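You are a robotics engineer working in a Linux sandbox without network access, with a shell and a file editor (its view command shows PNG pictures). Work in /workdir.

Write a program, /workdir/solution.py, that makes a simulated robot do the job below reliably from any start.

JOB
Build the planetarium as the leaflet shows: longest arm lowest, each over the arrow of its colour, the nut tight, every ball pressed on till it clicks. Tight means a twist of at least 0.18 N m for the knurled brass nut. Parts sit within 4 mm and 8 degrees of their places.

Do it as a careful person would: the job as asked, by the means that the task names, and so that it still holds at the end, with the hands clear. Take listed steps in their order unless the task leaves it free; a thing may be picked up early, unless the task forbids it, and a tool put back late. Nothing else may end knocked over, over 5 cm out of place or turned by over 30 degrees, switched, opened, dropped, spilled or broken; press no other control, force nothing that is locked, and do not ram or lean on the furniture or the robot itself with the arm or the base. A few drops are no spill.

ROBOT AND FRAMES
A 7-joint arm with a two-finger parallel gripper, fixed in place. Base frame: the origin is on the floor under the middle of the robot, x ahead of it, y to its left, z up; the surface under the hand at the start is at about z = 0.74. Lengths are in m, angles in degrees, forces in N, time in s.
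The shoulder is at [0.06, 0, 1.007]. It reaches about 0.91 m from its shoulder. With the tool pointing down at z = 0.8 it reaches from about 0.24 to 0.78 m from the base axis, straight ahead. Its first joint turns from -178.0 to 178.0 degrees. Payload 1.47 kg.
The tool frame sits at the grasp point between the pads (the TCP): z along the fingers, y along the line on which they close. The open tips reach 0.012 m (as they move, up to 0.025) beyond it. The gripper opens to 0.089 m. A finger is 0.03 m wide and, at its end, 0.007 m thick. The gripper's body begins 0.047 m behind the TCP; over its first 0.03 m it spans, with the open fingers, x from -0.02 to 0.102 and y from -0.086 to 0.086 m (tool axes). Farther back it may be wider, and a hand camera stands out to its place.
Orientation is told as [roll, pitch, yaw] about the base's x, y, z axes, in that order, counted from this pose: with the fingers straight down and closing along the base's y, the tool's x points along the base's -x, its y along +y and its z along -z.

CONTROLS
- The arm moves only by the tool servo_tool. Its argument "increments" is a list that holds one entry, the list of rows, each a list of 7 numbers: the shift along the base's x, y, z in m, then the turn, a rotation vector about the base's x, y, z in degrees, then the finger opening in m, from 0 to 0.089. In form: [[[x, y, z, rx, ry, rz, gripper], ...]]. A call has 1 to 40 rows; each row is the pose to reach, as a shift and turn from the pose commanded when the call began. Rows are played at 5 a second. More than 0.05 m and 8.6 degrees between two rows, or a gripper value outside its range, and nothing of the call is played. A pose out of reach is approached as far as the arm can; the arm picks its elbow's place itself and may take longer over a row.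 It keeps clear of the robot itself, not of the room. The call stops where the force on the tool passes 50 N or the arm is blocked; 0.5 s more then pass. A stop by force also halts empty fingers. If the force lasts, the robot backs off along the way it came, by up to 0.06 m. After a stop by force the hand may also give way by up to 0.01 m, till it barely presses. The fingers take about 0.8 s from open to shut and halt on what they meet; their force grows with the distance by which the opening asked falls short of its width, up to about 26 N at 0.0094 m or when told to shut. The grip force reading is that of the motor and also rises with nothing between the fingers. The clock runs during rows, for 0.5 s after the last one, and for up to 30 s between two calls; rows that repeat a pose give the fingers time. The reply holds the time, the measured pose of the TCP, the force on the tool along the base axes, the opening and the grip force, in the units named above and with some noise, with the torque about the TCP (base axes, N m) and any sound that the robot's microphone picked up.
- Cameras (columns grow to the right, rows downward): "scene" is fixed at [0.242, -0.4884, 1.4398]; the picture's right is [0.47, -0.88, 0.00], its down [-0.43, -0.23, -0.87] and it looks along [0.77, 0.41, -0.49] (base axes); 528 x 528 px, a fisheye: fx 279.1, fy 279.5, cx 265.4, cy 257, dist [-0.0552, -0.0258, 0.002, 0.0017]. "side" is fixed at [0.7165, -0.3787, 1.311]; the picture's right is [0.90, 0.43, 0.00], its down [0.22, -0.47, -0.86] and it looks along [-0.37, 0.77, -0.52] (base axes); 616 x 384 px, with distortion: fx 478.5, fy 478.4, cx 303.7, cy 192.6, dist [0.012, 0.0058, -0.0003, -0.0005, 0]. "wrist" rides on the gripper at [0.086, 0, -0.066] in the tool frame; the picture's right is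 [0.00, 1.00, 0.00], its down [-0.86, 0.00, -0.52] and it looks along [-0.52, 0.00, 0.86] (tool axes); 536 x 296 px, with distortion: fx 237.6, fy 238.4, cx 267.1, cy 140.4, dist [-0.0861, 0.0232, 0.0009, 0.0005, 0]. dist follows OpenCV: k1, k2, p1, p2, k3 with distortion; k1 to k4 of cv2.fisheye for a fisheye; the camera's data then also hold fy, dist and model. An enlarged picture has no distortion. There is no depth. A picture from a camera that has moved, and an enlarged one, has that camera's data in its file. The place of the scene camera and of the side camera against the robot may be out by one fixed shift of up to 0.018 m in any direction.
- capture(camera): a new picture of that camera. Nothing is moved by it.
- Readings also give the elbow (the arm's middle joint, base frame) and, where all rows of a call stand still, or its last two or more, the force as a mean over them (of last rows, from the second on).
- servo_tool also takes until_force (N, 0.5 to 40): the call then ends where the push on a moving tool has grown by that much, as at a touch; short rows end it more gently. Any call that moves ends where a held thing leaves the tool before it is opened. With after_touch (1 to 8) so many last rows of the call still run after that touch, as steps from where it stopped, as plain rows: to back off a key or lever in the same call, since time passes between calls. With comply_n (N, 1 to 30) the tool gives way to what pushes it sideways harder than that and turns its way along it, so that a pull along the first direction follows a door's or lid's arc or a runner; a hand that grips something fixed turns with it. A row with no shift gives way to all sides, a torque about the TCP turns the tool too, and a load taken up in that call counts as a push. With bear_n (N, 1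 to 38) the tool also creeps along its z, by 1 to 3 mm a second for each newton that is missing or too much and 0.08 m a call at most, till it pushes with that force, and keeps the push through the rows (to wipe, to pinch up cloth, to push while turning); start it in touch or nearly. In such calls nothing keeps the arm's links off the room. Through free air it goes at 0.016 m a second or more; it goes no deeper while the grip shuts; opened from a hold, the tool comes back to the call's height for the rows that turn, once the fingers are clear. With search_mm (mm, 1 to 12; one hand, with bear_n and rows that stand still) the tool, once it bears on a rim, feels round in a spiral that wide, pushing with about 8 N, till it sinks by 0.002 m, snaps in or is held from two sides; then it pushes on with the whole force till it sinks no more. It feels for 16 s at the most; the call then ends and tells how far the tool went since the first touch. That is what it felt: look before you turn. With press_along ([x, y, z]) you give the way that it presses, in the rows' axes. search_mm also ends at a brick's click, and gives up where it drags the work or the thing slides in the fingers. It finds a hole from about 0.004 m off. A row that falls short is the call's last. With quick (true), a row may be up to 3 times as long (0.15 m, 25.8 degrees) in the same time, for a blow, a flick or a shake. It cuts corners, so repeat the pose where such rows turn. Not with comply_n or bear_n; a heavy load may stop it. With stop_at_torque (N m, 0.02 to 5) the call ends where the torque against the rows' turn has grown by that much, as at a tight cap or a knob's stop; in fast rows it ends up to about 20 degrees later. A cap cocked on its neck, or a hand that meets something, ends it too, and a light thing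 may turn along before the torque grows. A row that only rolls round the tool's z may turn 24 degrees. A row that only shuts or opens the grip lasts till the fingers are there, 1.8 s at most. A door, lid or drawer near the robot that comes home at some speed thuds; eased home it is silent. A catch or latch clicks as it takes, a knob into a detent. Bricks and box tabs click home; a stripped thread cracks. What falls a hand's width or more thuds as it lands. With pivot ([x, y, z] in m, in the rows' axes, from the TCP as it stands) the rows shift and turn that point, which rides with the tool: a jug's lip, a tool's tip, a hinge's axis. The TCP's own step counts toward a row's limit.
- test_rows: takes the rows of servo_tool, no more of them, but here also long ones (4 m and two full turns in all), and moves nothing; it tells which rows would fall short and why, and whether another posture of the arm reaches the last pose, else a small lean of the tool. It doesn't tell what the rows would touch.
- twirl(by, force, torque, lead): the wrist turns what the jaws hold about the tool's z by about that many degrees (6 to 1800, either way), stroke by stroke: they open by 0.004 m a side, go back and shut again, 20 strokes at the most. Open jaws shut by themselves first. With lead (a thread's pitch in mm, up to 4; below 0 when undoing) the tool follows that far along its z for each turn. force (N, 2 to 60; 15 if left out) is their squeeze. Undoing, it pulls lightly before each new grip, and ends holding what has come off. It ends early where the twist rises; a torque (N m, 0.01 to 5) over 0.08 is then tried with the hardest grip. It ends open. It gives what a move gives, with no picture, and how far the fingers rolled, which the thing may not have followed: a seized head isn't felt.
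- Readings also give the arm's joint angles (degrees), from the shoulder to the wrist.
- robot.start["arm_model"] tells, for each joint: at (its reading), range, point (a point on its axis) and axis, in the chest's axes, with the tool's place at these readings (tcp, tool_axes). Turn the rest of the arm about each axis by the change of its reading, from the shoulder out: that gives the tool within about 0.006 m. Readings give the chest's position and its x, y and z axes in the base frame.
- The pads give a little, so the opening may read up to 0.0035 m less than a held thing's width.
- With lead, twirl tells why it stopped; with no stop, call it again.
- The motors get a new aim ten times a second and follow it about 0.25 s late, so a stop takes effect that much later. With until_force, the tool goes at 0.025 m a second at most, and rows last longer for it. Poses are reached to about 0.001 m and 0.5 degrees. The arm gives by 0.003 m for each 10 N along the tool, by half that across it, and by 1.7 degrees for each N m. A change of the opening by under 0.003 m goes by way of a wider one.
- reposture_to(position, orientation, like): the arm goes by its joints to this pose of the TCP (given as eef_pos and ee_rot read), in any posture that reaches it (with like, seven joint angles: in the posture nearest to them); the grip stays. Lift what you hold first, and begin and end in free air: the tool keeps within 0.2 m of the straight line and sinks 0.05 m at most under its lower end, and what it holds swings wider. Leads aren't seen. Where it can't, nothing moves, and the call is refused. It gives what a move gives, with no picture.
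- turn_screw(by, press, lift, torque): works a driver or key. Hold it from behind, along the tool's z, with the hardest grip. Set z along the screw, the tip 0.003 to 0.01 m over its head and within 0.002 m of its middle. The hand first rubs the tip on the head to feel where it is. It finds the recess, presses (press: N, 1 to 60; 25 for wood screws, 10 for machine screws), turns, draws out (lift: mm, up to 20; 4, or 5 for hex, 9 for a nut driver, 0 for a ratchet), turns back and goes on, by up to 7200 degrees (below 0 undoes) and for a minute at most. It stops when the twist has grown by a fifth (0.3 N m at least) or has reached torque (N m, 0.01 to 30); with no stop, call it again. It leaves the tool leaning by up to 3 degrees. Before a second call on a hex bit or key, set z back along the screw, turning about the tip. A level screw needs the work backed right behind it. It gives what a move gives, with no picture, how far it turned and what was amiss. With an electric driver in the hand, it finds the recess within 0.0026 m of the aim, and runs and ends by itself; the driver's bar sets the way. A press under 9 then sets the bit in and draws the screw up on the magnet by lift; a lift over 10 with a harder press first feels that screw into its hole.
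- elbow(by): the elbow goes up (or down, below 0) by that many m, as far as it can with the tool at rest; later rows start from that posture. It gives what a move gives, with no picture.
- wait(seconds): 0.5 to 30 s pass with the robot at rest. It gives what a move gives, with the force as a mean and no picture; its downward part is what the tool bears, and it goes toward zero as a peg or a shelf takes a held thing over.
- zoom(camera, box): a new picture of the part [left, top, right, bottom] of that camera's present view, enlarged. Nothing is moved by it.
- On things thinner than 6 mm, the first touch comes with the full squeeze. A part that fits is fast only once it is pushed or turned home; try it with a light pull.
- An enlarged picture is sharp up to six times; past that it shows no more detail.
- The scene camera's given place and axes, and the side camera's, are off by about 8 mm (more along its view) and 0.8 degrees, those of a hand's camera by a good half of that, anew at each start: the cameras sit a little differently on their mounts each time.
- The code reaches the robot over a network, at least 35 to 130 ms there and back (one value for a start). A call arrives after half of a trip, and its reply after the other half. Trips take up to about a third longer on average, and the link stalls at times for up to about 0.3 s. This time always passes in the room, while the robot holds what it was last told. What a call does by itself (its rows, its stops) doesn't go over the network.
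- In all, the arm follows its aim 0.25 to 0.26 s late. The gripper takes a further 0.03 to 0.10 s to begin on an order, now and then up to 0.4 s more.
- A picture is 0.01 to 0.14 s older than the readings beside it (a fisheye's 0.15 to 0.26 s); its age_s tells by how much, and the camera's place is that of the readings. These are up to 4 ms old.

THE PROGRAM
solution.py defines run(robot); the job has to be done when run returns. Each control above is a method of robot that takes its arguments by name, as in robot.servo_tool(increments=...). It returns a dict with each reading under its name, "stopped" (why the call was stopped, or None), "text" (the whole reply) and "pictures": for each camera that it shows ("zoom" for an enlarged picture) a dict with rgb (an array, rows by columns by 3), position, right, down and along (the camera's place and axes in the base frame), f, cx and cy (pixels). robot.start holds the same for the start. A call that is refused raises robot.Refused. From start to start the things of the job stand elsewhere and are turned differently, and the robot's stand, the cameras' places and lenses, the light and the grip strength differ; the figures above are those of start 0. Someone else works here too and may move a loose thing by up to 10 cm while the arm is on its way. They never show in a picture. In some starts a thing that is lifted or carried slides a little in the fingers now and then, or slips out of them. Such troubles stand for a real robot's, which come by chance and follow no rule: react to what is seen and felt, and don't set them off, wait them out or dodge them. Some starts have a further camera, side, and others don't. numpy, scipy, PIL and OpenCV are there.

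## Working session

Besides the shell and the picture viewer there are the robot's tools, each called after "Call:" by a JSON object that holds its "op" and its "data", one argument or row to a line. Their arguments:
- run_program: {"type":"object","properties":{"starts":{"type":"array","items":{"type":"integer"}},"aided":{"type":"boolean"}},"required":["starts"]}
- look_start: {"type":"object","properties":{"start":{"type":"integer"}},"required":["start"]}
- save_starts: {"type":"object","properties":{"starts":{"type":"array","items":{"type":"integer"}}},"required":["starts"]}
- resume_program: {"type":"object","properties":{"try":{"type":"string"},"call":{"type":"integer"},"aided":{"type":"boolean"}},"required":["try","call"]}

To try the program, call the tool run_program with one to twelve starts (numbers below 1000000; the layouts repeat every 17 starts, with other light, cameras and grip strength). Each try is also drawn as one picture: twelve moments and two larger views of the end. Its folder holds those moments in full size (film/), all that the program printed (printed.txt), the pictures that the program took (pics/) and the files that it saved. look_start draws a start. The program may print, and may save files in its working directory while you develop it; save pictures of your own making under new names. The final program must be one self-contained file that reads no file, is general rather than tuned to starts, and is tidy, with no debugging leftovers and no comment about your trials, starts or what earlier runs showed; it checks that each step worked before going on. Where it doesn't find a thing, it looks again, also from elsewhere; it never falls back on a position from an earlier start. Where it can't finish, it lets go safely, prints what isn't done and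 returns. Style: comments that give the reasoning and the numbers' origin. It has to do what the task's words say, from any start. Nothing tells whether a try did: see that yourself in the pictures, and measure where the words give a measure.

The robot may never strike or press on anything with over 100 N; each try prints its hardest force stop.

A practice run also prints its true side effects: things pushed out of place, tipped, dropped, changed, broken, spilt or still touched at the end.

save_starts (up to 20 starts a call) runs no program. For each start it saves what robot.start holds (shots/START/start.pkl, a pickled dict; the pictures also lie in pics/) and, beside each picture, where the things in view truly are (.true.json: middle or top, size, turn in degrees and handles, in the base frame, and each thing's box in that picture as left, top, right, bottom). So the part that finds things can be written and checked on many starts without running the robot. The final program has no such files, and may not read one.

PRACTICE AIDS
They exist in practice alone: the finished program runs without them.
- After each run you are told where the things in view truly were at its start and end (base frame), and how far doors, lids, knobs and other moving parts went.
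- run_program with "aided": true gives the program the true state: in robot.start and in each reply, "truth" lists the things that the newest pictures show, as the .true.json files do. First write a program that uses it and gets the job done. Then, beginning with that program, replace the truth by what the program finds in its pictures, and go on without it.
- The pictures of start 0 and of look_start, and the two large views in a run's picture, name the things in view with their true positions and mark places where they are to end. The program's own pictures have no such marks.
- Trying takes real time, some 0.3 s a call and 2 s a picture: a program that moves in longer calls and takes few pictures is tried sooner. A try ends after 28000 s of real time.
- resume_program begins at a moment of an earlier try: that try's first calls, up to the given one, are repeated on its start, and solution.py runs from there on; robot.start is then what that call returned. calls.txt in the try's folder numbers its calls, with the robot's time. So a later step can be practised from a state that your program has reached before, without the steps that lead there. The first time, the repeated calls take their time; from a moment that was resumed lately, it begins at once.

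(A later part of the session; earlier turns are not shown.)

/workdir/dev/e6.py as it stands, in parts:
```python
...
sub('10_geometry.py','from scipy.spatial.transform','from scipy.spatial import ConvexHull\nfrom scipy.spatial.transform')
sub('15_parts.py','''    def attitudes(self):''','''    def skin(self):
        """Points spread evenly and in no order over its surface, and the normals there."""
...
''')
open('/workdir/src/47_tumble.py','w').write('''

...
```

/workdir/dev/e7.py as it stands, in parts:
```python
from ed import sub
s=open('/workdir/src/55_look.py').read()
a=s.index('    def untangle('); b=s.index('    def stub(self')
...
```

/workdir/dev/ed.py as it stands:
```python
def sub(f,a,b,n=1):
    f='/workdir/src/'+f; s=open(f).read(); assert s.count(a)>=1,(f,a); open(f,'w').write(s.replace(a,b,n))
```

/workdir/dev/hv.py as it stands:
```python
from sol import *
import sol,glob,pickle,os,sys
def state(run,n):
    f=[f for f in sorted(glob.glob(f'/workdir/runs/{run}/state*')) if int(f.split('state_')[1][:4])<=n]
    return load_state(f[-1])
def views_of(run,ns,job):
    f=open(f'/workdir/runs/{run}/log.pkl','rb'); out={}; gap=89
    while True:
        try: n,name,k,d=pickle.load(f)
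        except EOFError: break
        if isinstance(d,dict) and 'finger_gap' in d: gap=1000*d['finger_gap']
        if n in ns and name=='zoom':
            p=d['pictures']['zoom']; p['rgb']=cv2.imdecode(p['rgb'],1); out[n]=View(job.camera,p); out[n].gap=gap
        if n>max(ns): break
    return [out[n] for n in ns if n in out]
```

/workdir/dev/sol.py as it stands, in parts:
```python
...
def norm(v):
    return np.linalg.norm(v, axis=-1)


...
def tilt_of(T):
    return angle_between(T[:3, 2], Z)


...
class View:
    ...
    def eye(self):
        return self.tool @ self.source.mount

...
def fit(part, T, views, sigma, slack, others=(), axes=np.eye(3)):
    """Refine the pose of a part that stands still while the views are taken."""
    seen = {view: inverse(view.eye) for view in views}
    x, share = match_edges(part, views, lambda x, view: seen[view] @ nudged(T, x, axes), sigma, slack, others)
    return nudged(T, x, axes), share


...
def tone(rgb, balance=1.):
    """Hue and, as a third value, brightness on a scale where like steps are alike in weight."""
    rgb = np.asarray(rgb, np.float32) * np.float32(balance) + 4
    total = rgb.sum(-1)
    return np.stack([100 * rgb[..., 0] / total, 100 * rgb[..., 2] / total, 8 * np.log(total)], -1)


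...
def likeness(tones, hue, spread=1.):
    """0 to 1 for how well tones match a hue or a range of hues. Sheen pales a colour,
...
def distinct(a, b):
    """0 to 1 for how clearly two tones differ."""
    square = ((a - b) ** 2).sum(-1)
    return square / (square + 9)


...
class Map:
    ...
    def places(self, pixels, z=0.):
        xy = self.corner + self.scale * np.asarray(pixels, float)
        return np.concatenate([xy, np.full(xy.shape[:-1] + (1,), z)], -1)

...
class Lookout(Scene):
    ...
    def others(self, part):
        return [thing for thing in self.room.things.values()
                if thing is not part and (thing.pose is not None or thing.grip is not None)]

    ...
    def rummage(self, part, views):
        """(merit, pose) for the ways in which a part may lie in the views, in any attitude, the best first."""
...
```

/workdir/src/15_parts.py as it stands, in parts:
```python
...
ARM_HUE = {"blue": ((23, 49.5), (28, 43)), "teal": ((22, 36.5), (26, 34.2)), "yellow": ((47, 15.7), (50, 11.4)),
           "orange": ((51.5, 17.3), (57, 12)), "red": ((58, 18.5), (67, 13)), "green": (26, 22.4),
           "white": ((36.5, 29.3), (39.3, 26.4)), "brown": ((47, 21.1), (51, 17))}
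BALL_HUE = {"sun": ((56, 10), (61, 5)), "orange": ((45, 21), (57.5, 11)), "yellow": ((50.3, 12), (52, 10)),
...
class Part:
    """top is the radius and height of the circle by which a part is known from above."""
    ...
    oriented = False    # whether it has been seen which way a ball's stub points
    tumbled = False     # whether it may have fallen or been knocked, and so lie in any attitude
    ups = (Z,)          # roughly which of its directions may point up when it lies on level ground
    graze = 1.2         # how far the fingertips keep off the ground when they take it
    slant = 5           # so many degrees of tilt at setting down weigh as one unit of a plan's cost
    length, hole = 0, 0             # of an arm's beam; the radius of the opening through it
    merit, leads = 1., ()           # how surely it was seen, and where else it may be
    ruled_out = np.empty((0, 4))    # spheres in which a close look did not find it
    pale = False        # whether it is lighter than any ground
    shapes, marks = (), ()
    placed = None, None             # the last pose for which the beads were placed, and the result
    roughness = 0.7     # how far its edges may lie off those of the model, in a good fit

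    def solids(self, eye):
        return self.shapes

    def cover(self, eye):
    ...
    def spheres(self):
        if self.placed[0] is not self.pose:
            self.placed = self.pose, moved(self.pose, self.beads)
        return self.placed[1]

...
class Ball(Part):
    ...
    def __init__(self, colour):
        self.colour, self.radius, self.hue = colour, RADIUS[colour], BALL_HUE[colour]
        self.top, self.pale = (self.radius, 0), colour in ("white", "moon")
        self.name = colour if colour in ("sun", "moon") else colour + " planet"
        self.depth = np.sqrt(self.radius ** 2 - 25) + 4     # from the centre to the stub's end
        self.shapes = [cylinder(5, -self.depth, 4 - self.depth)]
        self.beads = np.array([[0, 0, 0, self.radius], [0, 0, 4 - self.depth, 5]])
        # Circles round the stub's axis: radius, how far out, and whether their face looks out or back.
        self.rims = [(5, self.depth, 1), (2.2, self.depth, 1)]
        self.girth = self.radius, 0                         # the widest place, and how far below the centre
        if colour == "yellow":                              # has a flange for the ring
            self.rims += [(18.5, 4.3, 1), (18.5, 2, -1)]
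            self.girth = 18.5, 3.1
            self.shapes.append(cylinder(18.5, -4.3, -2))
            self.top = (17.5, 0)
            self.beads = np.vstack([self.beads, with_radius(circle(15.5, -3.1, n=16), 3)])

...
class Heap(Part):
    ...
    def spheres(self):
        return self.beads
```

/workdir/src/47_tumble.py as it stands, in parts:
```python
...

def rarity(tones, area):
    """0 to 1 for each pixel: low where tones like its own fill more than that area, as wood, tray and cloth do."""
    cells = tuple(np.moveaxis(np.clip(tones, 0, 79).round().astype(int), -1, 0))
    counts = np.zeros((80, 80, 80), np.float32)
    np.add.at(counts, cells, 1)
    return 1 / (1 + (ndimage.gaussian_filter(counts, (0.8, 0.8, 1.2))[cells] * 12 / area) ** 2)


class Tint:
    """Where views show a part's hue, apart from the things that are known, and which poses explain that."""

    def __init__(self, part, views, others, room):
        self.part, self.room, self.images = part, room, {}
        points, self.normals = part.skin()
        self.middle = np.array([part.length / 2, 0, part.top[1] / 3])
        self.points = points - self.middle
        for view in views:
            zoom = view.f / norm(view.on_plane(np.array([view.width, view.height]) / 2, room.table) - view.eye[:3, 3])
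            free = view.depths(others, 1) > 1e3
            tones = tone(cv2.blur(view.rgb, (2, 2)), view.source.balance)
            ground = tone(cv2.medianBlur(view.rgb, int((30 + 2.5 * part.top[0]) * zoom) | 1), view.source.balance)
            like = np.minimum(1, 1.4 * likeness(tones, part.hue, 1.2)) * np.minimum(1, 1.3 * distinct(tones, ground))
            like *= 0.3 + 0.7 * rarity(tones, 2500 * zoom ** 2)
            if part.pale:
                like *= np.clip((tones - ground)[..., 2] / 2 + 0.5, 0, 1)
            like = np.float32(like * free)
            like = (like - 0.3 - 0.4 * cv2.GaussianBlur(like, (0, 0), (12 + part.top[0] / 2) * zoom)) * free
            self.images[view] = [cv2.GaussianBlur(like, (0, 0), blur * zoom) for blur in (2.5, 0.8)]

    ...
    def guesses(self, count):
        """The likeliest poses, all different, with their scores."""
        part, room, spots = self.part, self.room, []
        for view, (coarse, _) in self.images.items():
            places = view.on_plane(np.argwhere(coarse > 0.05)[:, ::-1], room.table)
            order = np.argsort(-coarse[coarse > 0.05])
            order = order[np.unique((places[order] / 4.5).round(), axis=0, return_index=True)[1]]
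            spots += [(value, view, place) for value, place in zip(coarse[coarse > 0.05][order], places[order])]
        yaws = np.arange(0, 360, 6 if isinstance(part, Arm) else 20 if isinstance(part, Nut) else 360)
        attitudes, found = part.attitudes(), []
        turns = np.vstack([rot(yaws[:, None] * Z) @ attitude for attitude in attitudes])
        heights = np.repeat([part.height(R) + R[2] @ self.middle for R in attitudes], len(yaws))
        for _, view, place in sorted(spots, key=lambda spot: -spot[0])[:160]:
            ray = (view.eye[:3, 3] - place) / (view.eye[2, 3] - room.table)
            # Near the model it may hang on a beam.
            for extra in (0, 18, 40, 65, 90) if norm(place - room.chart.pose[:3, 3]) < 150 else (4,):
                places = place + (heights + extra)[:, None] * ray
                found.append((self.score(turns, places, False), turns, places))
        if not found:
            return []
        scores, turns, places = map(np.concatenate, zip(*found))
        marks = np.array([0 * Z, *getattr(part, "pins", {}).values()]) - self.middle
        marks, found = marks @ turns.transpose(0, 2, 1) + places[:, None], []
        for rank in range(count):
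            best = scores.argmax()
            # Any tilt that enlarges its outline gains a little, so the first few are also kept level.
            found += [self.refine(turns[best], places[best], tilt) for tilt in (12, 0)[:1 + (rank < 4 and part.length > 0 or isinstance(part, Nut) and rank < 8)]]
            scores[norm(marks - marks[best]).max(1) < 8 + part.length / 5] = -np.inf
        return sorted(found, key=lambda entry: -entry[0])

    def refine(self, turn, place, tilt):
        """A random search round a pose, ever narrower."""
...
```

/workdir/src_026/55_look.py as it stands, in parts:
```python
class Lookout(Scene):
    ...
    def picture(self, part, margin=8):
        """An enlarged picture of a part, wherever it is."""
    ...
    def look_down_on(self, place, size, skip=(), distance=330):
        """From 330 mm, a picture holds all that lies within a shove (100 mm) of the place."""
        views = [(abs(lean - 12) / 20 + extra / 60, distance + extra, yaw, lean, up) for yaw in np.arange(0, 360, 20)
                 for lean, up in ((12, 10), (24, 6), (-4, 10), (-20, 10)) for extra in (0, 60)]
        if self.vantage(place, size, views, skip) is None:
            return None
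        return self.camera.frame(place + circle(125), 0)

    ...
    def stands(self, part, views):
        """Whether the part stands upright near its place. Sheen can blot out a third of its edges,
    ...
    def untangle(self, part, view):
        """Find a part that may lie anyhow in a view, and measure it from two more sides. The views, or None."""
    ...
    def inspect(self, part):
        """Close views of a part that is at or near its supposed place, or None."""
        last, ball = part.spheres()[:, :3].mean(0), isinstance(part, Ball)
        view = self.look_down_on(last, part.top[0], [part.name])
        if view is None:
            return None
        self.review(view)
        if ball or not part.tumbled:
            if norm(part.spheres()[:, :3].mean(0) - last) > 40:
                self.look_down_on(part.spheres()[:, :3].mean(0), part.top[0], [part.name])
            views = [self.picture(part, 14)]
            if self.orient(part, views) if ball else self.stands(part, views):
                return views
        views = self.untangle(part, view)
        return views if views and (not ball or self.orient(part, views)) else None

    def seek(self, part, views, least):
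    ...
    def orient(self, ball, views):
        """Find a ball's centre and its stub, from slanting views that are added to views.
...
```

View /workdir/v/a.png

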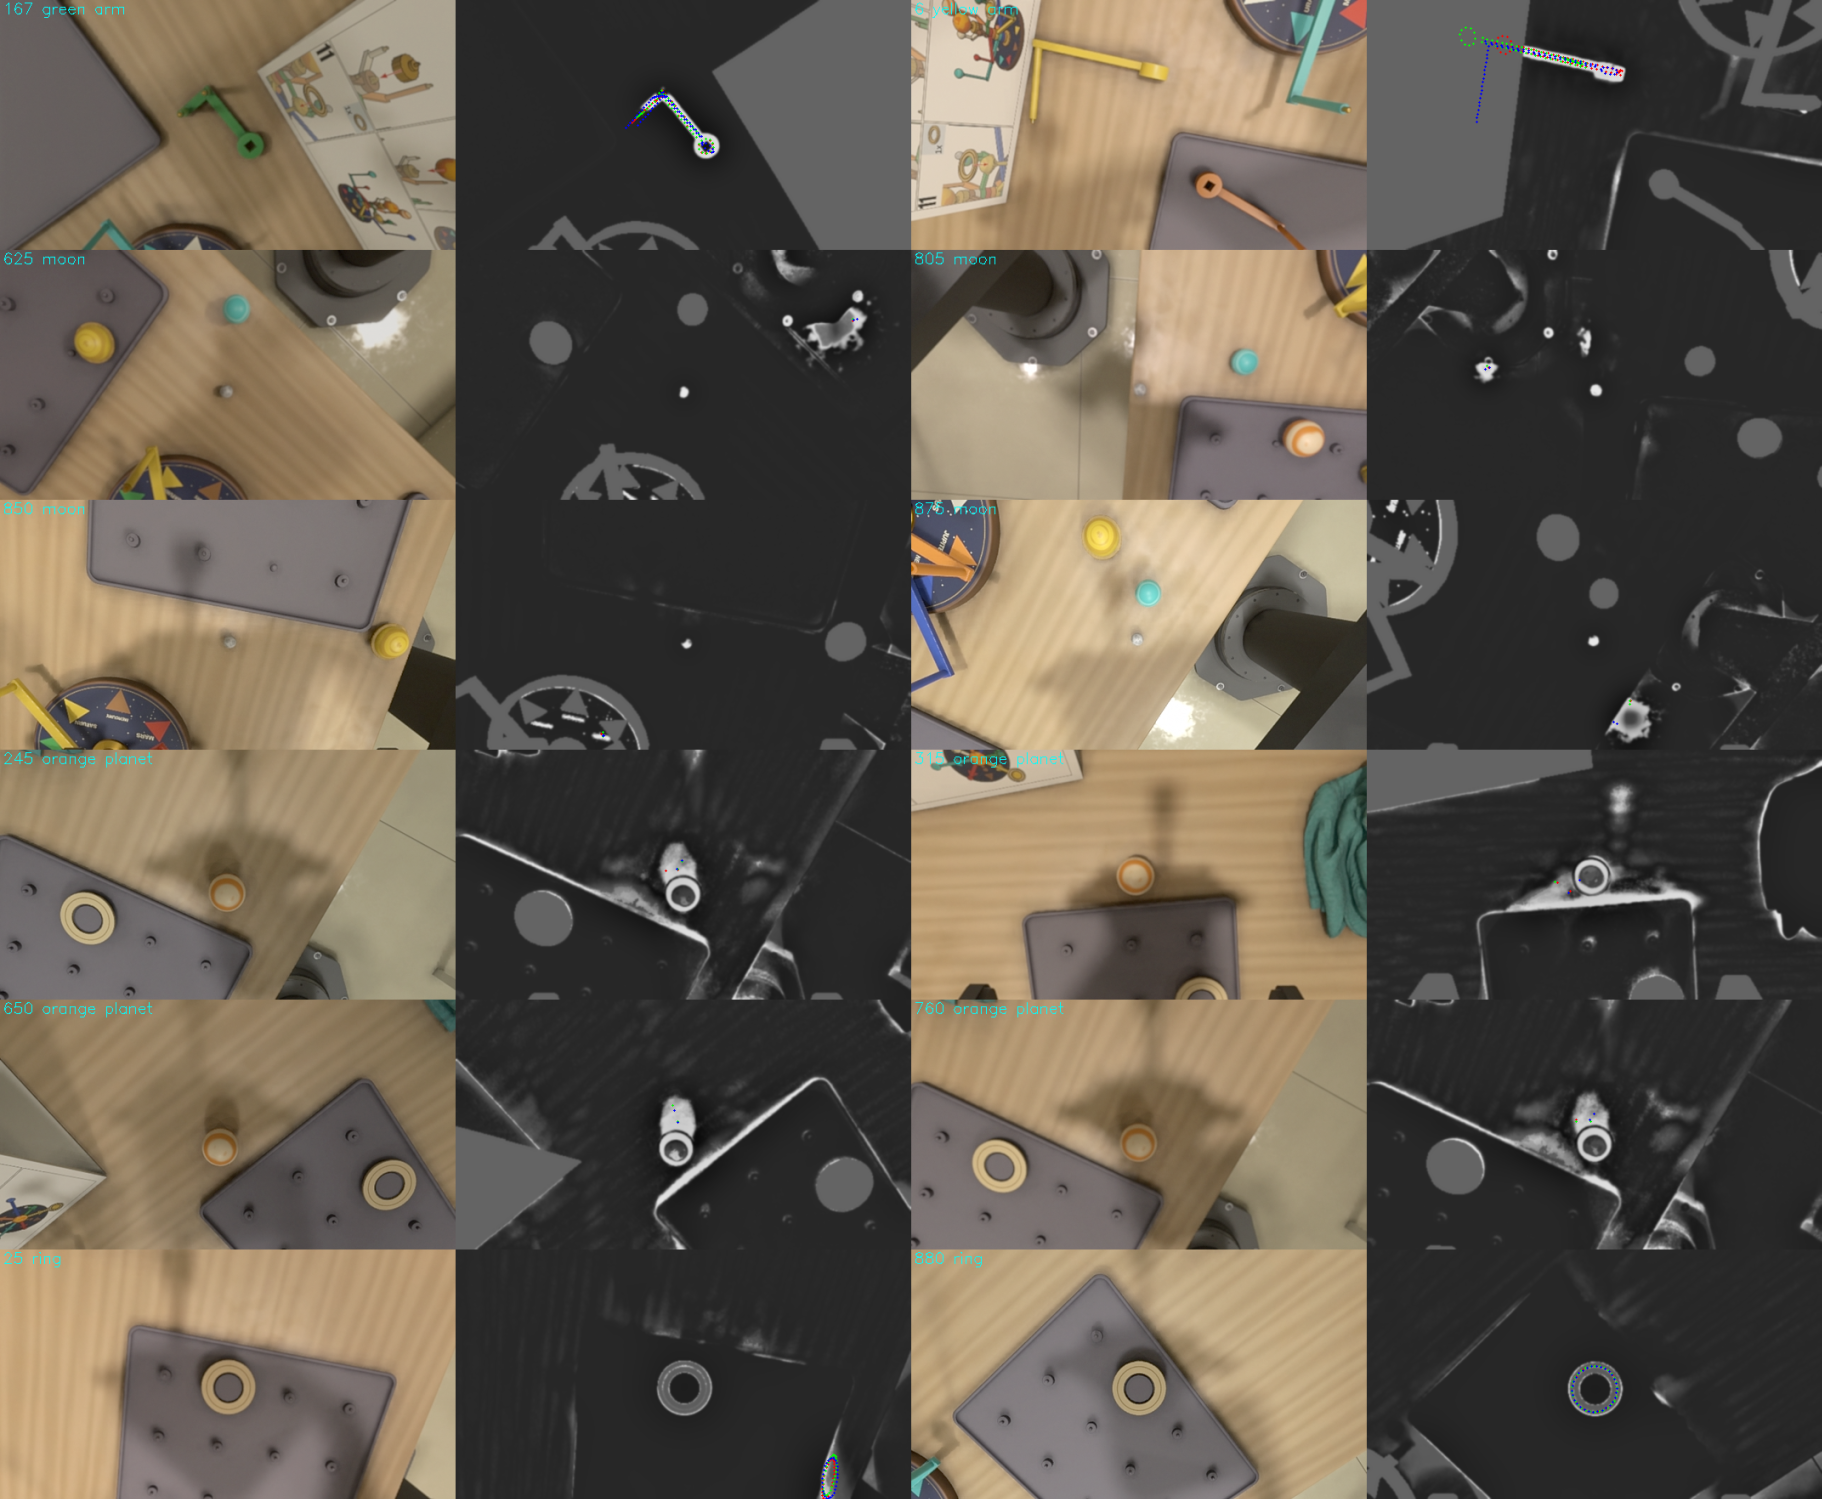

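```bash
cd /workdir/dev; cat > e1.py <<'EOF'
from ed import sub
sub('15_parts.py','colour in ("white", "moon")','colour in ("white", "moon", "orange")')
sub('47_tumble.py','''            like *= 0.3 + 0.7 * rarity(tones, 2500 * zoom ** 2)
''','')
sub('47_tumble.py','''np.clip((tones - ground)[..., 2] / 2 + 0.5, 0, 1)''','''np.clip((tones - ground)[..., 2] / 1.5 + 1.4, 0, 1)''')
s=open('../src/47_tumble.py').read()
a=s.index('def rarity'); b=s.index('class Tint')
open('../src/47_tumble.py','w').write(s[:a]+s[b:])
EOF
python3 e1.py; cd ..; python3 build.py; cd dev; export OMP_NUM_THREADS=1 OPENBLAS_NUM_THREADS=1; time timeout 570 python3 t_tint.py c 5
```

```text
blue arm       n  20 ok  20 up  15 good q10 1.26 med 1.39  bad q90 1.09  fails: 
blue planet    n   6 ok   6 up   6 good q10 1.45 med 1.57  bad q90 0.00  fails: 
brown arm      n   8 ok   8 up   5 good q10 0.90 med 1.14  bad q90 0.68  fails: 
brown planet   n  10 ok   9 up  10 good q10 0.61 med 1.45  bad q90 0.70  fails: 310(0.63/0.66)
green arm      n  14 ok  12 up  12 good q10 0.43 med 0.83  bad q90 0.41  fails: 167T(0.00/0.84) 704T(0.41/0.44)
green planet   n  10 ok  10 up  10 good q10 1.16 med 1.23  bad q90 0.27  fails: 
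moon           n  15 ok  15 up  15 good q10 0.70 med 1.10  bad q90 0.62  fails: 
nut            n  16 ok  16 up   3 good q10 1.40 med 1.80  bad q90 0.00  fails: 
orange arm     n  20 ok  20 up  17 good q10 1.40 med 1.48  bad q90 0.84  fails: 
orange planet  n  16 ok  12 up  16 good q10 0.27 med 0.55  bad q90 0.21  fails: 585(0.15/0.19) 650(0.40/0.00) 970(0.15/0.00) 1050(0.39/0.00)
red arm        n   9 ok   9 up   7 good q10 1.05 med 1.28  bad q90 0.69  fails: 
red planet     n   9 ok   9 up   9 good q10 1.45 med 1.58  bad q90 0.00  fails: 
ring           n   8 ok   7 up   0 good q10 1.44 med 2.88  bad q90 0.08  fails: 880(0.00/0.27)
sun            n  11 ok  11 up  11 good q10 1.36 med 1.38  bad q90 0.00  fails: 
teal arm       n  12 ok  12 up  10 good q10 1.18 med 1.34  bad q90 0.79  fails: 
teal planet    n   8 ok   8 up   8 good q10 1.27 med 1.43  bad q90 0.57  fails: 
white arm      n  12 ok  12 up  11 good q10 1.23 med 1.44  bad q90 0.40  fails: 
white planet   n   6 ok   6 up   6 good q10 1.31 med 1.59  bad q90 0.32  fails: 
yellow arm     n  19 ok  18 up  19 good q10 1.17 med 1.42  bad q90 0.78  fails: 6T(0.45/0.72)
yellow planet  n   6 ok   6 up   6 good q10 1.26 med 1.35  bad q90 0.00  fails: 
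time 2.964802887084636
real	5m56.292s
user	11m33.502s
sys	0m1.370s
```

```bash
cd /workdir/dev; cat > e1.py <<'EOF'
from ed import sub
sub('15_parts.py','"green": (26, 22.4),\n           "white"','"green": ((26, 22.4), (29, 23.2)),\n           "white"')
EOF
python3 e1.py; cd ..; python3 build.py; cd dev; cat > t_three.py <<'EOF'
from hv import *
import re, multiprocessing as mp
sol.log=lambda *a:None
def job(run):
    out=[]
    L=open(run+'/out.txt').read().split('\n'); seq=[]; todo=[]
    for i,l in enumerate(L):
        u=re.match(r'\[(\d+) \d+s\] untangle (.*?) (\d) ([\d.]+)',l)
        if not u: continue
        seq=(seq if u[3]!='1' else [])+[int(u[1])]
        if u[3]=='3' and len(seq)==3 and ('arm' in u[2] or 'nut' in u[2] or 'ring' in u[2]):
            g=[re.match(r'.*guess .*? \[(.*?)\] ([\d.]+) score ([\d.]+) share ([\d.]+)',k) for k in L[i-24:i] if k.startswith('[%d '%seq[-1]) and 'guess' in k]
            g=max(g,key=lambda m:float(m[3])*float(m[4])) if g else None
            nxt=[k for k in L[i+1:i+12] if 'confirm' in k or 'TROUBLE' in k][:1]
            todo.append((seq,u[2],g and (np.array(g[1].split(),float),g[2],g[3],g[4]),nxt and nxt[0].split(u[2])[-1][:6]))
    name=os.path.basename(run)
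    for seq,p,g,nxt in todo:
        j=state(name,seq[0]); part=j.room.things[p]; part.grip=part.pose=None; part.ruled_out=Part.ruled_out
        vs=views_of(name,seq,j)
        s=[]
        for k in (1,2,3):
            r=j.rummage(part,vs[:k]); m,T=(r+[(0,np.eye(4))])[0]
            s.append('%.2f t%3.0f d%5.1f'%(m,tilt_of(T),norm(T[:3,3]-g[0]) if g else -1))
        sh=fit(part,T,vs,(2,2,2,4,4,4),2.5,j.others(part))[1]
        out.append('%s %d %-10s old %s next%s | '%(name[:3]+name[9:],seq[0],p,g and g[1:],nxt)+' | '.join(s)+' share %.2f'%sh)
    return out
with mp.Pool(2) as p:
    for o in p.imap(job,sorted(glob.glob('/workdir/runs/02[3-9]_start*'))):
        for l in o: print(l,flush=True)
EOF
export OMP_NUM_THREADS=1 OPENBLAS_NUM_THREADS=1; time timeout 570 python3 t_three.py
```

```text
023100 268 yellow arm old ('87.74', '0.21', '0.9') next 0.56  | 0.72 t  7 d107.0 | 0.86 t 91 d  0.4 | 0.72 t 90 d  0.4 share 0.96
023100 295 yellow arm old ('97.93', '0.4', '0.93') next 0.76  | 1.24 t 74 d  4.5 | 1.50 t 98 d  0.3 | 1.40 t 98 d  0.1 share 0.94
023100 322 yellow arm old ('0.51', '0.44', '0.94') next 0.99  | 1.46 t  1 d  1.5 | 1.51 t  1 d  0.7 | 1.50 t  1 d  0.1 share 0.94
023101 241 green arm  old ('0.27', '0.36', '0.87') next 1.0 [ | 0.81 t  1 d  2.1 | 1.18 t  0 d  0.2 | 1.18 t  0 d  0.0 share 0.87
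023102 382 nut        old ('8.93', '0.35', '0.82') next 0.96  | 1.53 t 50 d  8.8 | 1.43 t  3 d  0.6 | 1.42 t  2 d  0.6 share 0.85
023104 202 orange arm old ('89.65', '0.36', '0.92') next 0.8 [ | 1.23 t 77 d  3.1 | 1.59 t 89 d  1.0 | 1.49 t 90 d  0.0 share 0.91
023104 227 orange arm old ('0.38', '0.33', '0.9') next 0.96  | 1.45 t  2 d  1.3 | 1.56 t  1 d  0.5 | 1.44 t  0 d  0.0 share 0.91
023106 158 yellow arm old ('97.02', '0.41', '0.96') next 0.86  | 1.42 t 99 d  1.9 | 1.28 t 97 d  0.6 | 1.30 t 97 d  0.1 share 0.96
023106 186 yellow arm old ('0.54', '0.51', '0.98') next 0.95  | 1.58 t  1 d  0.5 | 1.59 t  0 d  0.3 | 1.65 t  1 d  0.0 share 0.98
023107 235 green arm  old ('0.48', '0.2', '0.87') next 0.92  | 0.94 t  4 d  0.7 | 0.71 t  1 d  0.3 | 0.66 t  0 d  0.0 share 0.88
023107 256 green arm  old ('0.76', '0.3', '0.78') next 0.03  | 0.96 t  7 d  1.4 | 0.80 t  1 d  0.2 | 0.79 t  1 d  0.1 share 0.77
023107 269 green arm  old ('0.55', '0.29', '0.93') next 0.93  | 0.92 t 15 d  2.3 | 0.91 t  1 d  0.3 | 0.90 t  1 d  0.2 share 0.92
023111 308 white arm  old ('0.38', '0.47', '0.89') next 0.99  | 1.50 t  0 d  1.6 | 1.24 t  0 d  0.2 | 1.16 t  0 d  0.2 share 0.90
024103 355 nut        old ('1.68', '0.55', '0.94') next 1.0 [ | 1.87 t 14 d  1.2 | 1.64 t  2 d  0.2 | 1.63 t  2 d  0.1 share 0.95
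024113 295 white arm  old ('67.51', '0.27', '0.35') next[] | 0.16 t113 d172.5 | 0.36 t 80 d 11.7 | 0.23 t 92 d 16.6 share 0.30
024113 350 white arm  old ('121.24', '0.3', '0.32') next[] | 0.69 t  9 d 47.9 | 0.69 t  9 d 47.9 | 0.69 t  9 d 47.9 share 0.69
024113 456 white arm  old ('4.16', '0.36', '0.82') next 0.95  | 1.23 t  3 d  0.3 | 0.69 t 14 d  2.4 | 0.98 t  2 d  0.3 share 0.89
024115 330 green arm  old ('1.21', '0.17', '0.73') next 0.62  | 0.91 t  2 d  5.8 | 0.53 t  1 d  0.2 | 0.50 t  1 d  0.2 share 0.64
024115 494 green arm  old ('0.5', '0.17', '0.71') next[] | 0.89 t  2 d  5.4 | 0.51 t  1 d  0.6 | 0.51 t  1 d  0.4 share 0.66
024117 207 teal arm   old ('3.74', '0.44', '0.93') next 0.96  | 1.35 t  2 d  7.8 | 1.55 t  4 d  0.3 | 1.41 t  4 d  0.0 share 0.93
024118 222 green arm  old ('0.25', '0.39', '0.91') next 0.95  | 1.27 t  1 d  1.4 | 1.36 t  0 d  0.3 | 1.25 t  0 d  0.0 share 0.92
025121 213 green arm  old ('0.24', '0.4', '0.91') next 0.92  | 1.19 t  5 d  2.4 | 1.31 t  0 d  0.1 | 1.29 t  0 d  0.0 share 0.91
025124 258 white arm  old ('0.83', '0.45', '0.95') next 1.0 [ | 1.19 t  2 d  3.3 | 1.28 t  1 d  0.6 | 1.13 t  1 d  0.1 share 0.95
025125 227 green arm  old ('0.36', '0.18', '0.95') next 0.87  | 0.77 t  1 d  1.4 | 0.71 t  1 d  0.3 | 0.70 t  0 d  0.0 share 0.94
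025129 450 nut        old ('5.28', '0.44', '0.84') next 0.97  | 1.73 t  6 d  1.4 | 1.48 t  3 d  0.3 | 1.43 t  4 d  0.1 share 0.84
026131 320 brown arm  old ('0.37', '0.59', '0.85') next 0.97  | 1.25 t  9 d  1.1 | 1.68 t  0 d  0.2 | 1.59 t  0 d  0.0 share 0.85
026132 256 green arm  old ('0.34', '0.22', '0.91') next 0.86  | 0.88 t 12 d  1.8 | 0.70 t  0 d  0.2 | 0.75 t  0 d  0.0 share 0.91
026134 274 yellow arm old ('97.2', '0.44', '0.92') next 0.85  | 1.18 t 92 d  2.7 | 1.14 t 96 d  0.1 | 1.22 t 97 d  0.0 share 0.92
026134 302 yellow arm old ('91.39', '0.47', '0.94') next 0.91  | 1.39 t 95 d  3.9 | 1.56 t 90 d  0.4 | 1.46 t 91 d  0.0 share 0.94
026134 325 yellow arm old ('91.25', '0.52', '0.89') next 0.96  | 1.60 t 91 d  0.8 | 1.39 t 91 d  0.3 | 1.42 t 91 d  0.0 share 0.91
026134 354 yellow arm old ('0.34', '0.49', '0.92') next 0.96  | 1.54 t  1 d  0.2 | 1.56 t  0 d  0.3 | 1.44 t  0 d  0.1 share 0.92
026137 349 orange arm old ('0.38', '0.26', '0.98') next 1.0 [ | 1.46 t  1 d  1.0 | 1.55 t  0 d  0.1 | 1.60 t  0 d  0.1 share 0.98
026137 620 white arm  old ('5.85', '0.32', '0.54') next 0.22  | 1.49 t  2 d214.8 | 1.49 t  2 d214.8 | 1.49 t  2 d214.8 share 0.94
real	4m59.190s
user	9m18.666s
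sys	0m1.518s
```

```bash
cd /workdir/dev; cat > e1.py <<'EOF'
from ed import sub
sub('55_look.py','''        if ball or not part.tumbled:
            if norm(part.spheres()[:, :3].mean(0) - last) > 40:
                self.look_down_on(part.spheres()[:, :3].mean(0), part.top[0], [part.name])
            views = [self.picture(part, 14)]
            if self.orient(part, views) if ball else self.stands(part, views):
                return views
        views = self.untangle(part, view)
        return views if views and (not ball or self.orient(part, views)) else None
''','''        # A part that has fallen is first taken to lie anyhow, any other to stand upright.
        upright, middle, fallen = part.pose, part.spheres()[:, :3].mean(0), part.tumbled and not ball
        for anyhow in (fallen, not fallen):
            if anyhow:
                views = self.untangle(part, view)
            else:
                part.pose = upright
                if fallen or norm(middle - last) > 40:
                    self.look_down_on(middle, part.top[0], [part.name])
                views = [self.picture(part, 14)]
            if views and (self.orient(part, views) if ball else anyhow or self.stands(part, views)):
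                return views
        return None
''')
s=open('../src/47_tumble.py').read()
a=s.index('            ground = tone('); b=s.index('            self.images[view] =')
s=s[:a]+'''            # The hue must also stand out from the ground, which is what fills most of the surroundings.
            ground = tone(cv2.medianBlur(view.rgb, int((30 + 2.5 * part.top[0]) * zoom) | 1), view.source.balance)
            like = np.minimum(1, 1.4 * likeness(tones, part.hue, 1.2)) * np.minimum(1, 1.3 * distinct(tones, ground))
            if part.pale:
                like *= np.clip((tones - ground)[..., 2] / 1.5 + 1.4, 0, 1)
            like = np.float32(like * free)
            like = (like - 0.3 - 0.4 * cv2.GaussianBlur(like, (0, 0), (12 + part.top[0] / 2) * zoom)) * free
'''+s[b:]
a=s.index('            # Any tilt that enl'); b=s.index('            scores[norm(marks')
s=s[:a]+'''            found.append(self.refine(turns[best], places[best], 12))
            # Any tilt that enlarges the outline gains a little, so the likeliest are also tried without.
            if rank < count / 3 and not isinstance(part, Ball):
                found.append(self.refine(turns[best], places[best], 0))
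'''+s[b:]
open('../src/47_tumble.py','w').write(s)
sub('15_parts.py',"pale = False        # whether it is lighter than any ground","pale = False        # whether only its lightness tells it from a shadow or the tray")
EOF
python3 e1.py; cd ..; python3 build.py; grep -n "moon" runs/026_start130/out.txt | grep -v cand | head -5; n=$(grep -n "plan moon" runs/026_start130/out.txt | head -1 | cut -d: -f1); sed -n "$((n-6)),$((n+125))p" runs/026_start130/out.txt | grep -v cand | cut -c1-170
```

```text
79:[88 82s] found moon [ 390.9  -443.74  754.32] -0.0 0.6
80:[88 82s] lead moon 0.4 [ 324.04 -845.59  748.2 ]
81:[88 82s] lead moon 0.38 [ 528.42 -845.38  748.12]
107:[92 108s] fenced moon 271.99 False
479:[533 1018s] confirm moon 0.98 [ 390.6 -443.6  754. ] [-0.3   0.14 -0.32] [ 0. -0. -0.]
[527 1010s] chart 0.99 [533.12 -95.36 740.14] [-0.16  0.06  0.  ] [ 0.   -0.    0.02]
[528 1010s] check brown planet 0.98 [ 0.05 -0.17 -0.1 ] [-0.1   0.07 -0.  ]
[530 1015s]   reposture [ -58.9   16.6   -1.7   90.7   12.8   75.4 -104.3] 1.7
[532 1018s] review []
[533 1018s] confirm moon 0.98 [ 390.6 -443.6  754. ] [-0.3   0.14 -0.32] [ 0. -0. -0.]
[536 1021s] orient moon 0.96 spare -0.19 tilt 19.79 -0.74 evidence 5.04
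[536 1021s] plan moon True 5.76 1.04 13.0 27.0 42 [10.    0.   19.13] lean -10.0
[539 1034s] confirm moon 1.0 [ 390.49 -443.9   754.43] [-0.15 -0.27  0.28] [0. 0. 0.]
[539 1034s] confirm moon 0.93 [ 390.55 -443.64  754.1 ] [ 0.06  0.26 -0.33] [-0. -0.  0.]
[541 1038s]   lower [-0.25 -0.48  0.12] [ 0.2  -0.11 -0.34]
[544 1041s]   at grasp [0.05 0.52 0.22] [ 0.4  0.1 -1.1]
[545 1042s]   shut 12.1 [-0.07  0.02  0.08]
[548 1051s]   reposture [-19.8  -1.   -2.8 118.1   7.7  55.3 138.3] 2.8
[550 1053s] stub in hand 0.7 1.11
[550 1053s] grip moon 0.83 [ 9.38  0.12 17.78] [-0.02  0.12 -1.68] [-0.02 -0.02  0.  ] 12.1
[551 1053s] chart 0.99 [533.27 -95.42 740.14] [ 0.15 -0.06 -0.  ] [ 0. -0.  0.]
[552 1053s] arm green arm 0.95 [ 0.02 -0.06 -0.22] [-0.05  0.   -0.08] pin [-0.14  0.   -0.25]
[557 1059s]   over seat [-0.21 -0.13 10.06] 0.22
[558 1063s]   <servo_tool> stopped in row 16: the force on the tool changed by as much as was asked; the commanded pose now lies on the row's line, as far along as the to
[558 1063s]   lower [ 0.19 -1.33  6.96] [-1.   0.8  1.6]
[559 1066s]   lower [-0.1  0.6  8.5] [ 2.37 -1.53  5.67]
[560 1067s] TROUBLE moon it did not click
[564 1071s] stub in hand 0.7 2.26
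[564 1071s] grip moon 0.92 [ 9.29  0.21 17.3 ] [-0.01  0.1  -0.49] [-0.02 -0.02  0.  ] 12.1
[565 1071s] chart 0.99 [533.17 -95.2  740.14] [-0.09  0.22  0.  ] [ 0.   -0.   -0.05]
[566 1071s] arm green arm 0.97 [ 0.02  0.02 -0.11] [-0.14  0.    0.09] pin [ 0.22 -0.09 -0.19]
[573 1080s]   over seat [-0.58  0.22 10.04] 0.42
[574 1083s]   <servo_tool> stopped in row 15: the force on the tool changed by as much as was asked; the commanded pose now lies on the row's line, as far along as the to
[574 1083s]   lower [ 0.52 -0.78  7.34] [-0.7 -0.8  1.5]
[575 1086s]   lower [-0.3  0.2  8.5] [ 1.95 -0.88  5.72]
[576 1088s] TROUBLE moon it did not click
[580 1092s] stub in hand 0.7 2.02
[580 1092s] grip moon 1.0 [ 9.25  0.22 17.07] [-0.    0.01 -0.23] [-0.02 -0.01  0.  ] 12.1
[581 1092s] chart 0.99 [533.12 -95.37 740.14] [-0.05 -0.17 -0.  ] [ 0.   -0.   -0.06]
[582 1092s] arm green arm 0.97 [-0.02 -0.   -0.07] [-0.05 -0.05 -0.05] pin [-0.01  0.04 -0.03]
[584 1095s]   over seat [ 0.06 -0.26 11.1 ] 0.19
[585 1100s]   lower [ 0.16 -0.46  6.5 ] [ 0.33 -0.18  7.27]
[586 1102s]   lower [ 0.76 -0.06 13.1 ] [ 2.89 -1.46 10.75]
[587 1104s] TROUBLE moon it did not click
[589 1106s] stub in hand 0.7 3.55
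[589 1106s] grip moon 0.92 [ 8.88  0.06 14.88] [-0.01 -0.17 -2.22] [ 0.01  0.03 -0.  ] 12.1
[589 1106s] parking [521.16 121.01 746.19] 1.4 0.0 6.28 0.0 89.98
[589 1106s] parking [521.16 121.01 746.19] 1.4 0.0 6.28 0.0 179.98
[589 1106s] parking [521.16 163.01 746.19] 1.5 0.0 6.38 0.0 119.98
[589 1106s] parking [521.16 163.01 746.19] 1.5 0.0 6.38 0.0 29.98
[589 1106s] parking [521.16 205.01 746.19] 1.64 0.0 6.52 0.0 119.98
[589 1106s] parking [521.16 205.01 746.19] 1.64 0.0 6.52 0.0 29.98
[589 1106s] parking [479.16 184.01 746.19] 1.75 0.0 6.63 0.0 119.98
[589 1106s] parking [479.16 184.01 746.19] 1.75 0.0 6.63 0.0 29.98
[591 1141s]   reposture [ 13.3  11.5   0.6 112.6   2.3  65.6  12.9] 0.6
[594 1147s]   <servo_tool> stopped in row 8: the force on the tool changed by as much as was asked; the commanded pose now lies on the row's line, as far along as the too
[594 1147s]   lower [0.26 0.12 2.81] [1.3 1.5 0.6]
[599 1154s] chart 1.0 [531.94 -95.14 740.14] [-1.18  0.23  0.  ] [-0.    0.   -0.65]
[599 1154s] review []
[600 1154s] confirm moon 0.89 [522.46 120.87 756.52] [ 1.05 -0.23 -0.61] [ 0. -0.  0.]
[603 1158s] orient moon 0.84 spare -0.17 tilt 7.71 54.73 evidence 3.42
[603 1158s] plan moon True 5.74 1.03 13.0 27.0 42 [10.   -0.   19.11] lean -10.0
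[606 1168s] confirm moon 0.99 [522.27 120.73 754.14] [ 0.18 -0.1  -0.04] [-0.  0. -0.]
[606 1168s] confirm moon 0.96 [522.11 120.73 754.05] [-0.16 -0.   -0.09] [-0.01 -0.01  0.  ]
[609 1173s]   lower [-1.1  -1.14 -0.  ] [-0.47 -0.01 -0.11]
[612 1176s]   at grasp [ 0.1   1.26 -0.  ] [-0.3 -0.1 -1.1]
[613 1178s]   shut 12.4 [0.04 0.15 0.02]
[616 1186s]   reposture [-10.8  -3.9 -11.7 101.8   5.6  73.8 141.1] 12.1
[618 1189s] stub in hand 3.78 2.45
[618 1189s] grip moon 0.89 [ 9.38  0.16 17.99] [-0.03  0.16 -1.17] [-0.03 -0.04  0.01] 12.4
[619 1189s] chart 0.99 [532.32 -95.49 740.14] [ 0.38 -0.35  0.  ] [ 0.   -0.   -0.06]
[620 1189s] arm green arm 0.97 [ 0.02 -0.01 -0.03] [-0.05 -0.06  0.02] pin [0.06 0.01 0.03]
[627 1197s]   over seat [-0.32 -0.28 10.79] 0.12
[628 1201s]   <servo_tool> stopped in row 15: the force on the tool changed by as much as was asked; the commanded pose now lies on the row's line, as far along as the to
[628 1201s]   lower [-0.32 -0.68  7.39] [-0.1 -0.6  2. ]
[629 1204s]   lower [0.6 0.5 7.5] [ 1.19 -1.11  5.07]
[630 1205s] TROUBLE moon it did not click
[634 1209s] stub in hand 2.72 2.55
[634 1209s] grip moon 0.96 [ 9.18  0.18 16.93] [-0.01  0.01 -1.08] [-0.02 -0.01  0.  ] 11.9
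[635 1209s] chart 0.99 [532.22 -95.33 740.14] [-0.11  0.16 -0.  ] [ 0. -0. -0.]
[636 1209s] arm green arm 0.97 [-0.02 -0.   -0.04] [-0.04 -0.05 -0.03] pin [0.01 0.04 0.01]
[639 1214s]   over seat [0.28 0.14 9.97] 0.39
[640 1218s]   <servo_tool> stopped in row 17: the force on the tool changed by as much as was asked; the commanded pose now lies on the row's line, as far along as the to
[640 1218s]   lower [ 0.58 -0.46  7.07] [ 0.7 -0.2  1.8]
[641 1221s]   lower [-0.3  0.4  8.6] [ 2.3  -1.03  6.01]
[642 1222s] TROUBLE moon it did not click
[645 1232s]   reposture [ -16.8   -1.    -0.8  118.    -8.9   56.  -132.7] 0.8
[647 1234s] stub in hand 2.1 3.04
[647 1234s] grip moon 1.0 [ 9.15  0.13 16.7 ] [ 0.01 -0.05 -0.23] [-0.    0.03  0.  ] 11.9
[648 1234s] chart 1.0 [531.86 -95.32 740.14] [-0.35  0.01 -0.  ] [-0.    0.   -0.39]
[649 1234s] arm green arm 0.96 [0.15 0.05 0.11] [-0.1  -0.02 -0.01] pin [ 0.03 -0.17  0.09]
[650 1236s]   over seat [-0.24 -0.16 10.1 ] 0.34
[651 1240s]   <servo_tool> stopped in row 16: the force on the tool changed by as much as was asked; the commanded pose now lies on the row's line, as far along as the to
[651 1240s]   lower [ 0.46 -0.46  7.3 ] [ 0.1 -0.8  2.2]
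[652 1243s]   lower [-0.6 -0.1  8.2] [ 2.16 -1.96  6.03]
[653 1245s] TROUBLE moon it did not click
[655 1247s] stub in hand 0.7 4.01
[655 1247s] grip moon 1.0 [ 9.09  0.05 16.36] [ 0.01 -0.08 -0.35] [ 0.01  0.03 -0.  ] 11.9
[655 1247s] parking [521.16 121.01 746.19] 1.43 0.0 6.49 0.0 15.05
[655 1247s] parking [521.16 121.01 746.19] 1.43 0.0 6.49 0.0 105.05
[655 1247s] parking [521.16 163.01 746.19] 1.53 0.0 6.6 0.0 15.05
[655 1247s] parking [521.16 163.01 746.19] 1.53 0.0 6.6 0.0 -74.95
[655 1247s] parking [521.16 205.01 746.19] 1.67 0.0 6.74 0.0 15.05
[655 1247s] parking [521.16 205.01 746.19] 1.67 0.0 6.74 0.0 -74.95
[655 1247s] parking [479.16 163.01 746.19] 1.79 0.0 6.85 0.0 15.05
[655 1247s] parking [479.16 163.01 746.19] 1.79 0.0 6.85 0.0 -74.95
[657 1282s]   reposture [ 12.8  15.1   3.  114.8  -3.6  60.4 -12.4] 3.0
[660 1287s]   <servo_tool> stopped in row 8: the force on the tool changed by as much as was asked; the commanded pose now lies on the row's line, as far along as the too
[660 1287s]   lower [-0.38 -0.25  2.73] [-0.3 -0.5 -0.3]
[665 1294s] chart 0.99 [531.   -95.47 740.14] [-0.87 -0.15  0.  ] [-0.   -0.   -0.04]
[665 1294s] review []
[666 1294s] confirm moon 0.9 [522.14 121.22 754.99] [ 1.37  0.49 -0.68] [ 0. -0. -0.]
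[669 1298s] orient moon 0.89 spare -0.04 tilt 13.59 -90.45 evidence 3.5
[669 1298s] plan moon True 5.68 0.97 13.0 27.0 42 [10.   -0.   18.98] lean -10.0
[672 1310s] confirm moon 1.0 [522.24 121.4  754.51] [0.26 0.29 0.21] [-0. -0.  0.]
[672 1310s] confirm moon 0.93 [522.02 121.29 754.35] [-0.21 -0.11 -0.16] [ 0.01 -0.   -0.  ]
[674 1314s]   lower [ 0.71  1.11 -1.18] [-0.09 -0.01  0.07]
[675 1315s]   at grasp [-0.09 -0.29  0.32] [0.1 0.  0. ]
[676 1317s]   shut 12.6 [ 0.11 -0.09  0.03]
[679 1326s]   reposture [  -5.4   -3.   -11.9  100.4   -7.3   75.4 -135.3] 12.26
[681 1328s] stub in hand 0.7 3.97
[681 1328s] grip moon 1.0 [10.17  0.08 19.61] [-0.01  0.08  0.28] [-0.01 -0.02  0.  ] 12.6
[682 1328s] chart 1.0 [531.51 -95.27 740.14] [ 0.52  0.2  -0.  ] [-0.    0.   -0.05]
[683 1328s] arm green arm 0.98 [0.12 0.03 0.13] [-0.09 -0.07 -0.08] pin [-0.06 -0.09  0.18]
[690 1336s]   over seat [-0.47 -0.03 10.36] 0.35
[691 1340s]   <servo_tool> heard: snap stopped in row 15: the force on the tool changed by as much as was asked; the commanded pose now lies on the row's line, as far alo
[691 1340s]   lower [ 0.03 -0.13  6.86] [0.9 0.3 0.6]
[694 1343s] chart 1.0 [531.27 -95.21 740.14] [-0.24  0.06  0.  ] [-0.   0.  -0.1]
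[695 1343s] check moon 0.99 [0.18 0.04 0.18] [-0.06  0.08 -0.  ]
[697 1347s]   reposture [-53.3  47.6   0.1  44.9   9.9  80.4 -54.1] 0.17
[699 1349s] review []
[700 1349s] confirm blue planet 1.0 [ 535.01 -541.11  755.8 ] [0.2  0.84 1.38] [ 0. -0.  0.]
[703 1353s] orient blue planet 1.0 spare -0.28 tilt 0.89 10.46 evidence 5.89
[703 1353s] plan blue planet True 0.76 0.4 25.0 39.0 42 [ 0.    0.   15.84] lean -20.0
[706 1363s] confirm blue planet 0.99 [ 534.85 -541.56  754.77] [-0.09 -0.45 -0.59] [-0.02  0.01 -0.  ]
[706 1363s] confirm blue planet 0.99 [ 534.96 -541.13  755.29] [0.11 0.43 0.52] [-0.02  0.01  0.  ]
[708 1367s]   lower [-0.57 -0.26 -0.38] [-0.02 -0.13  0.27]
```

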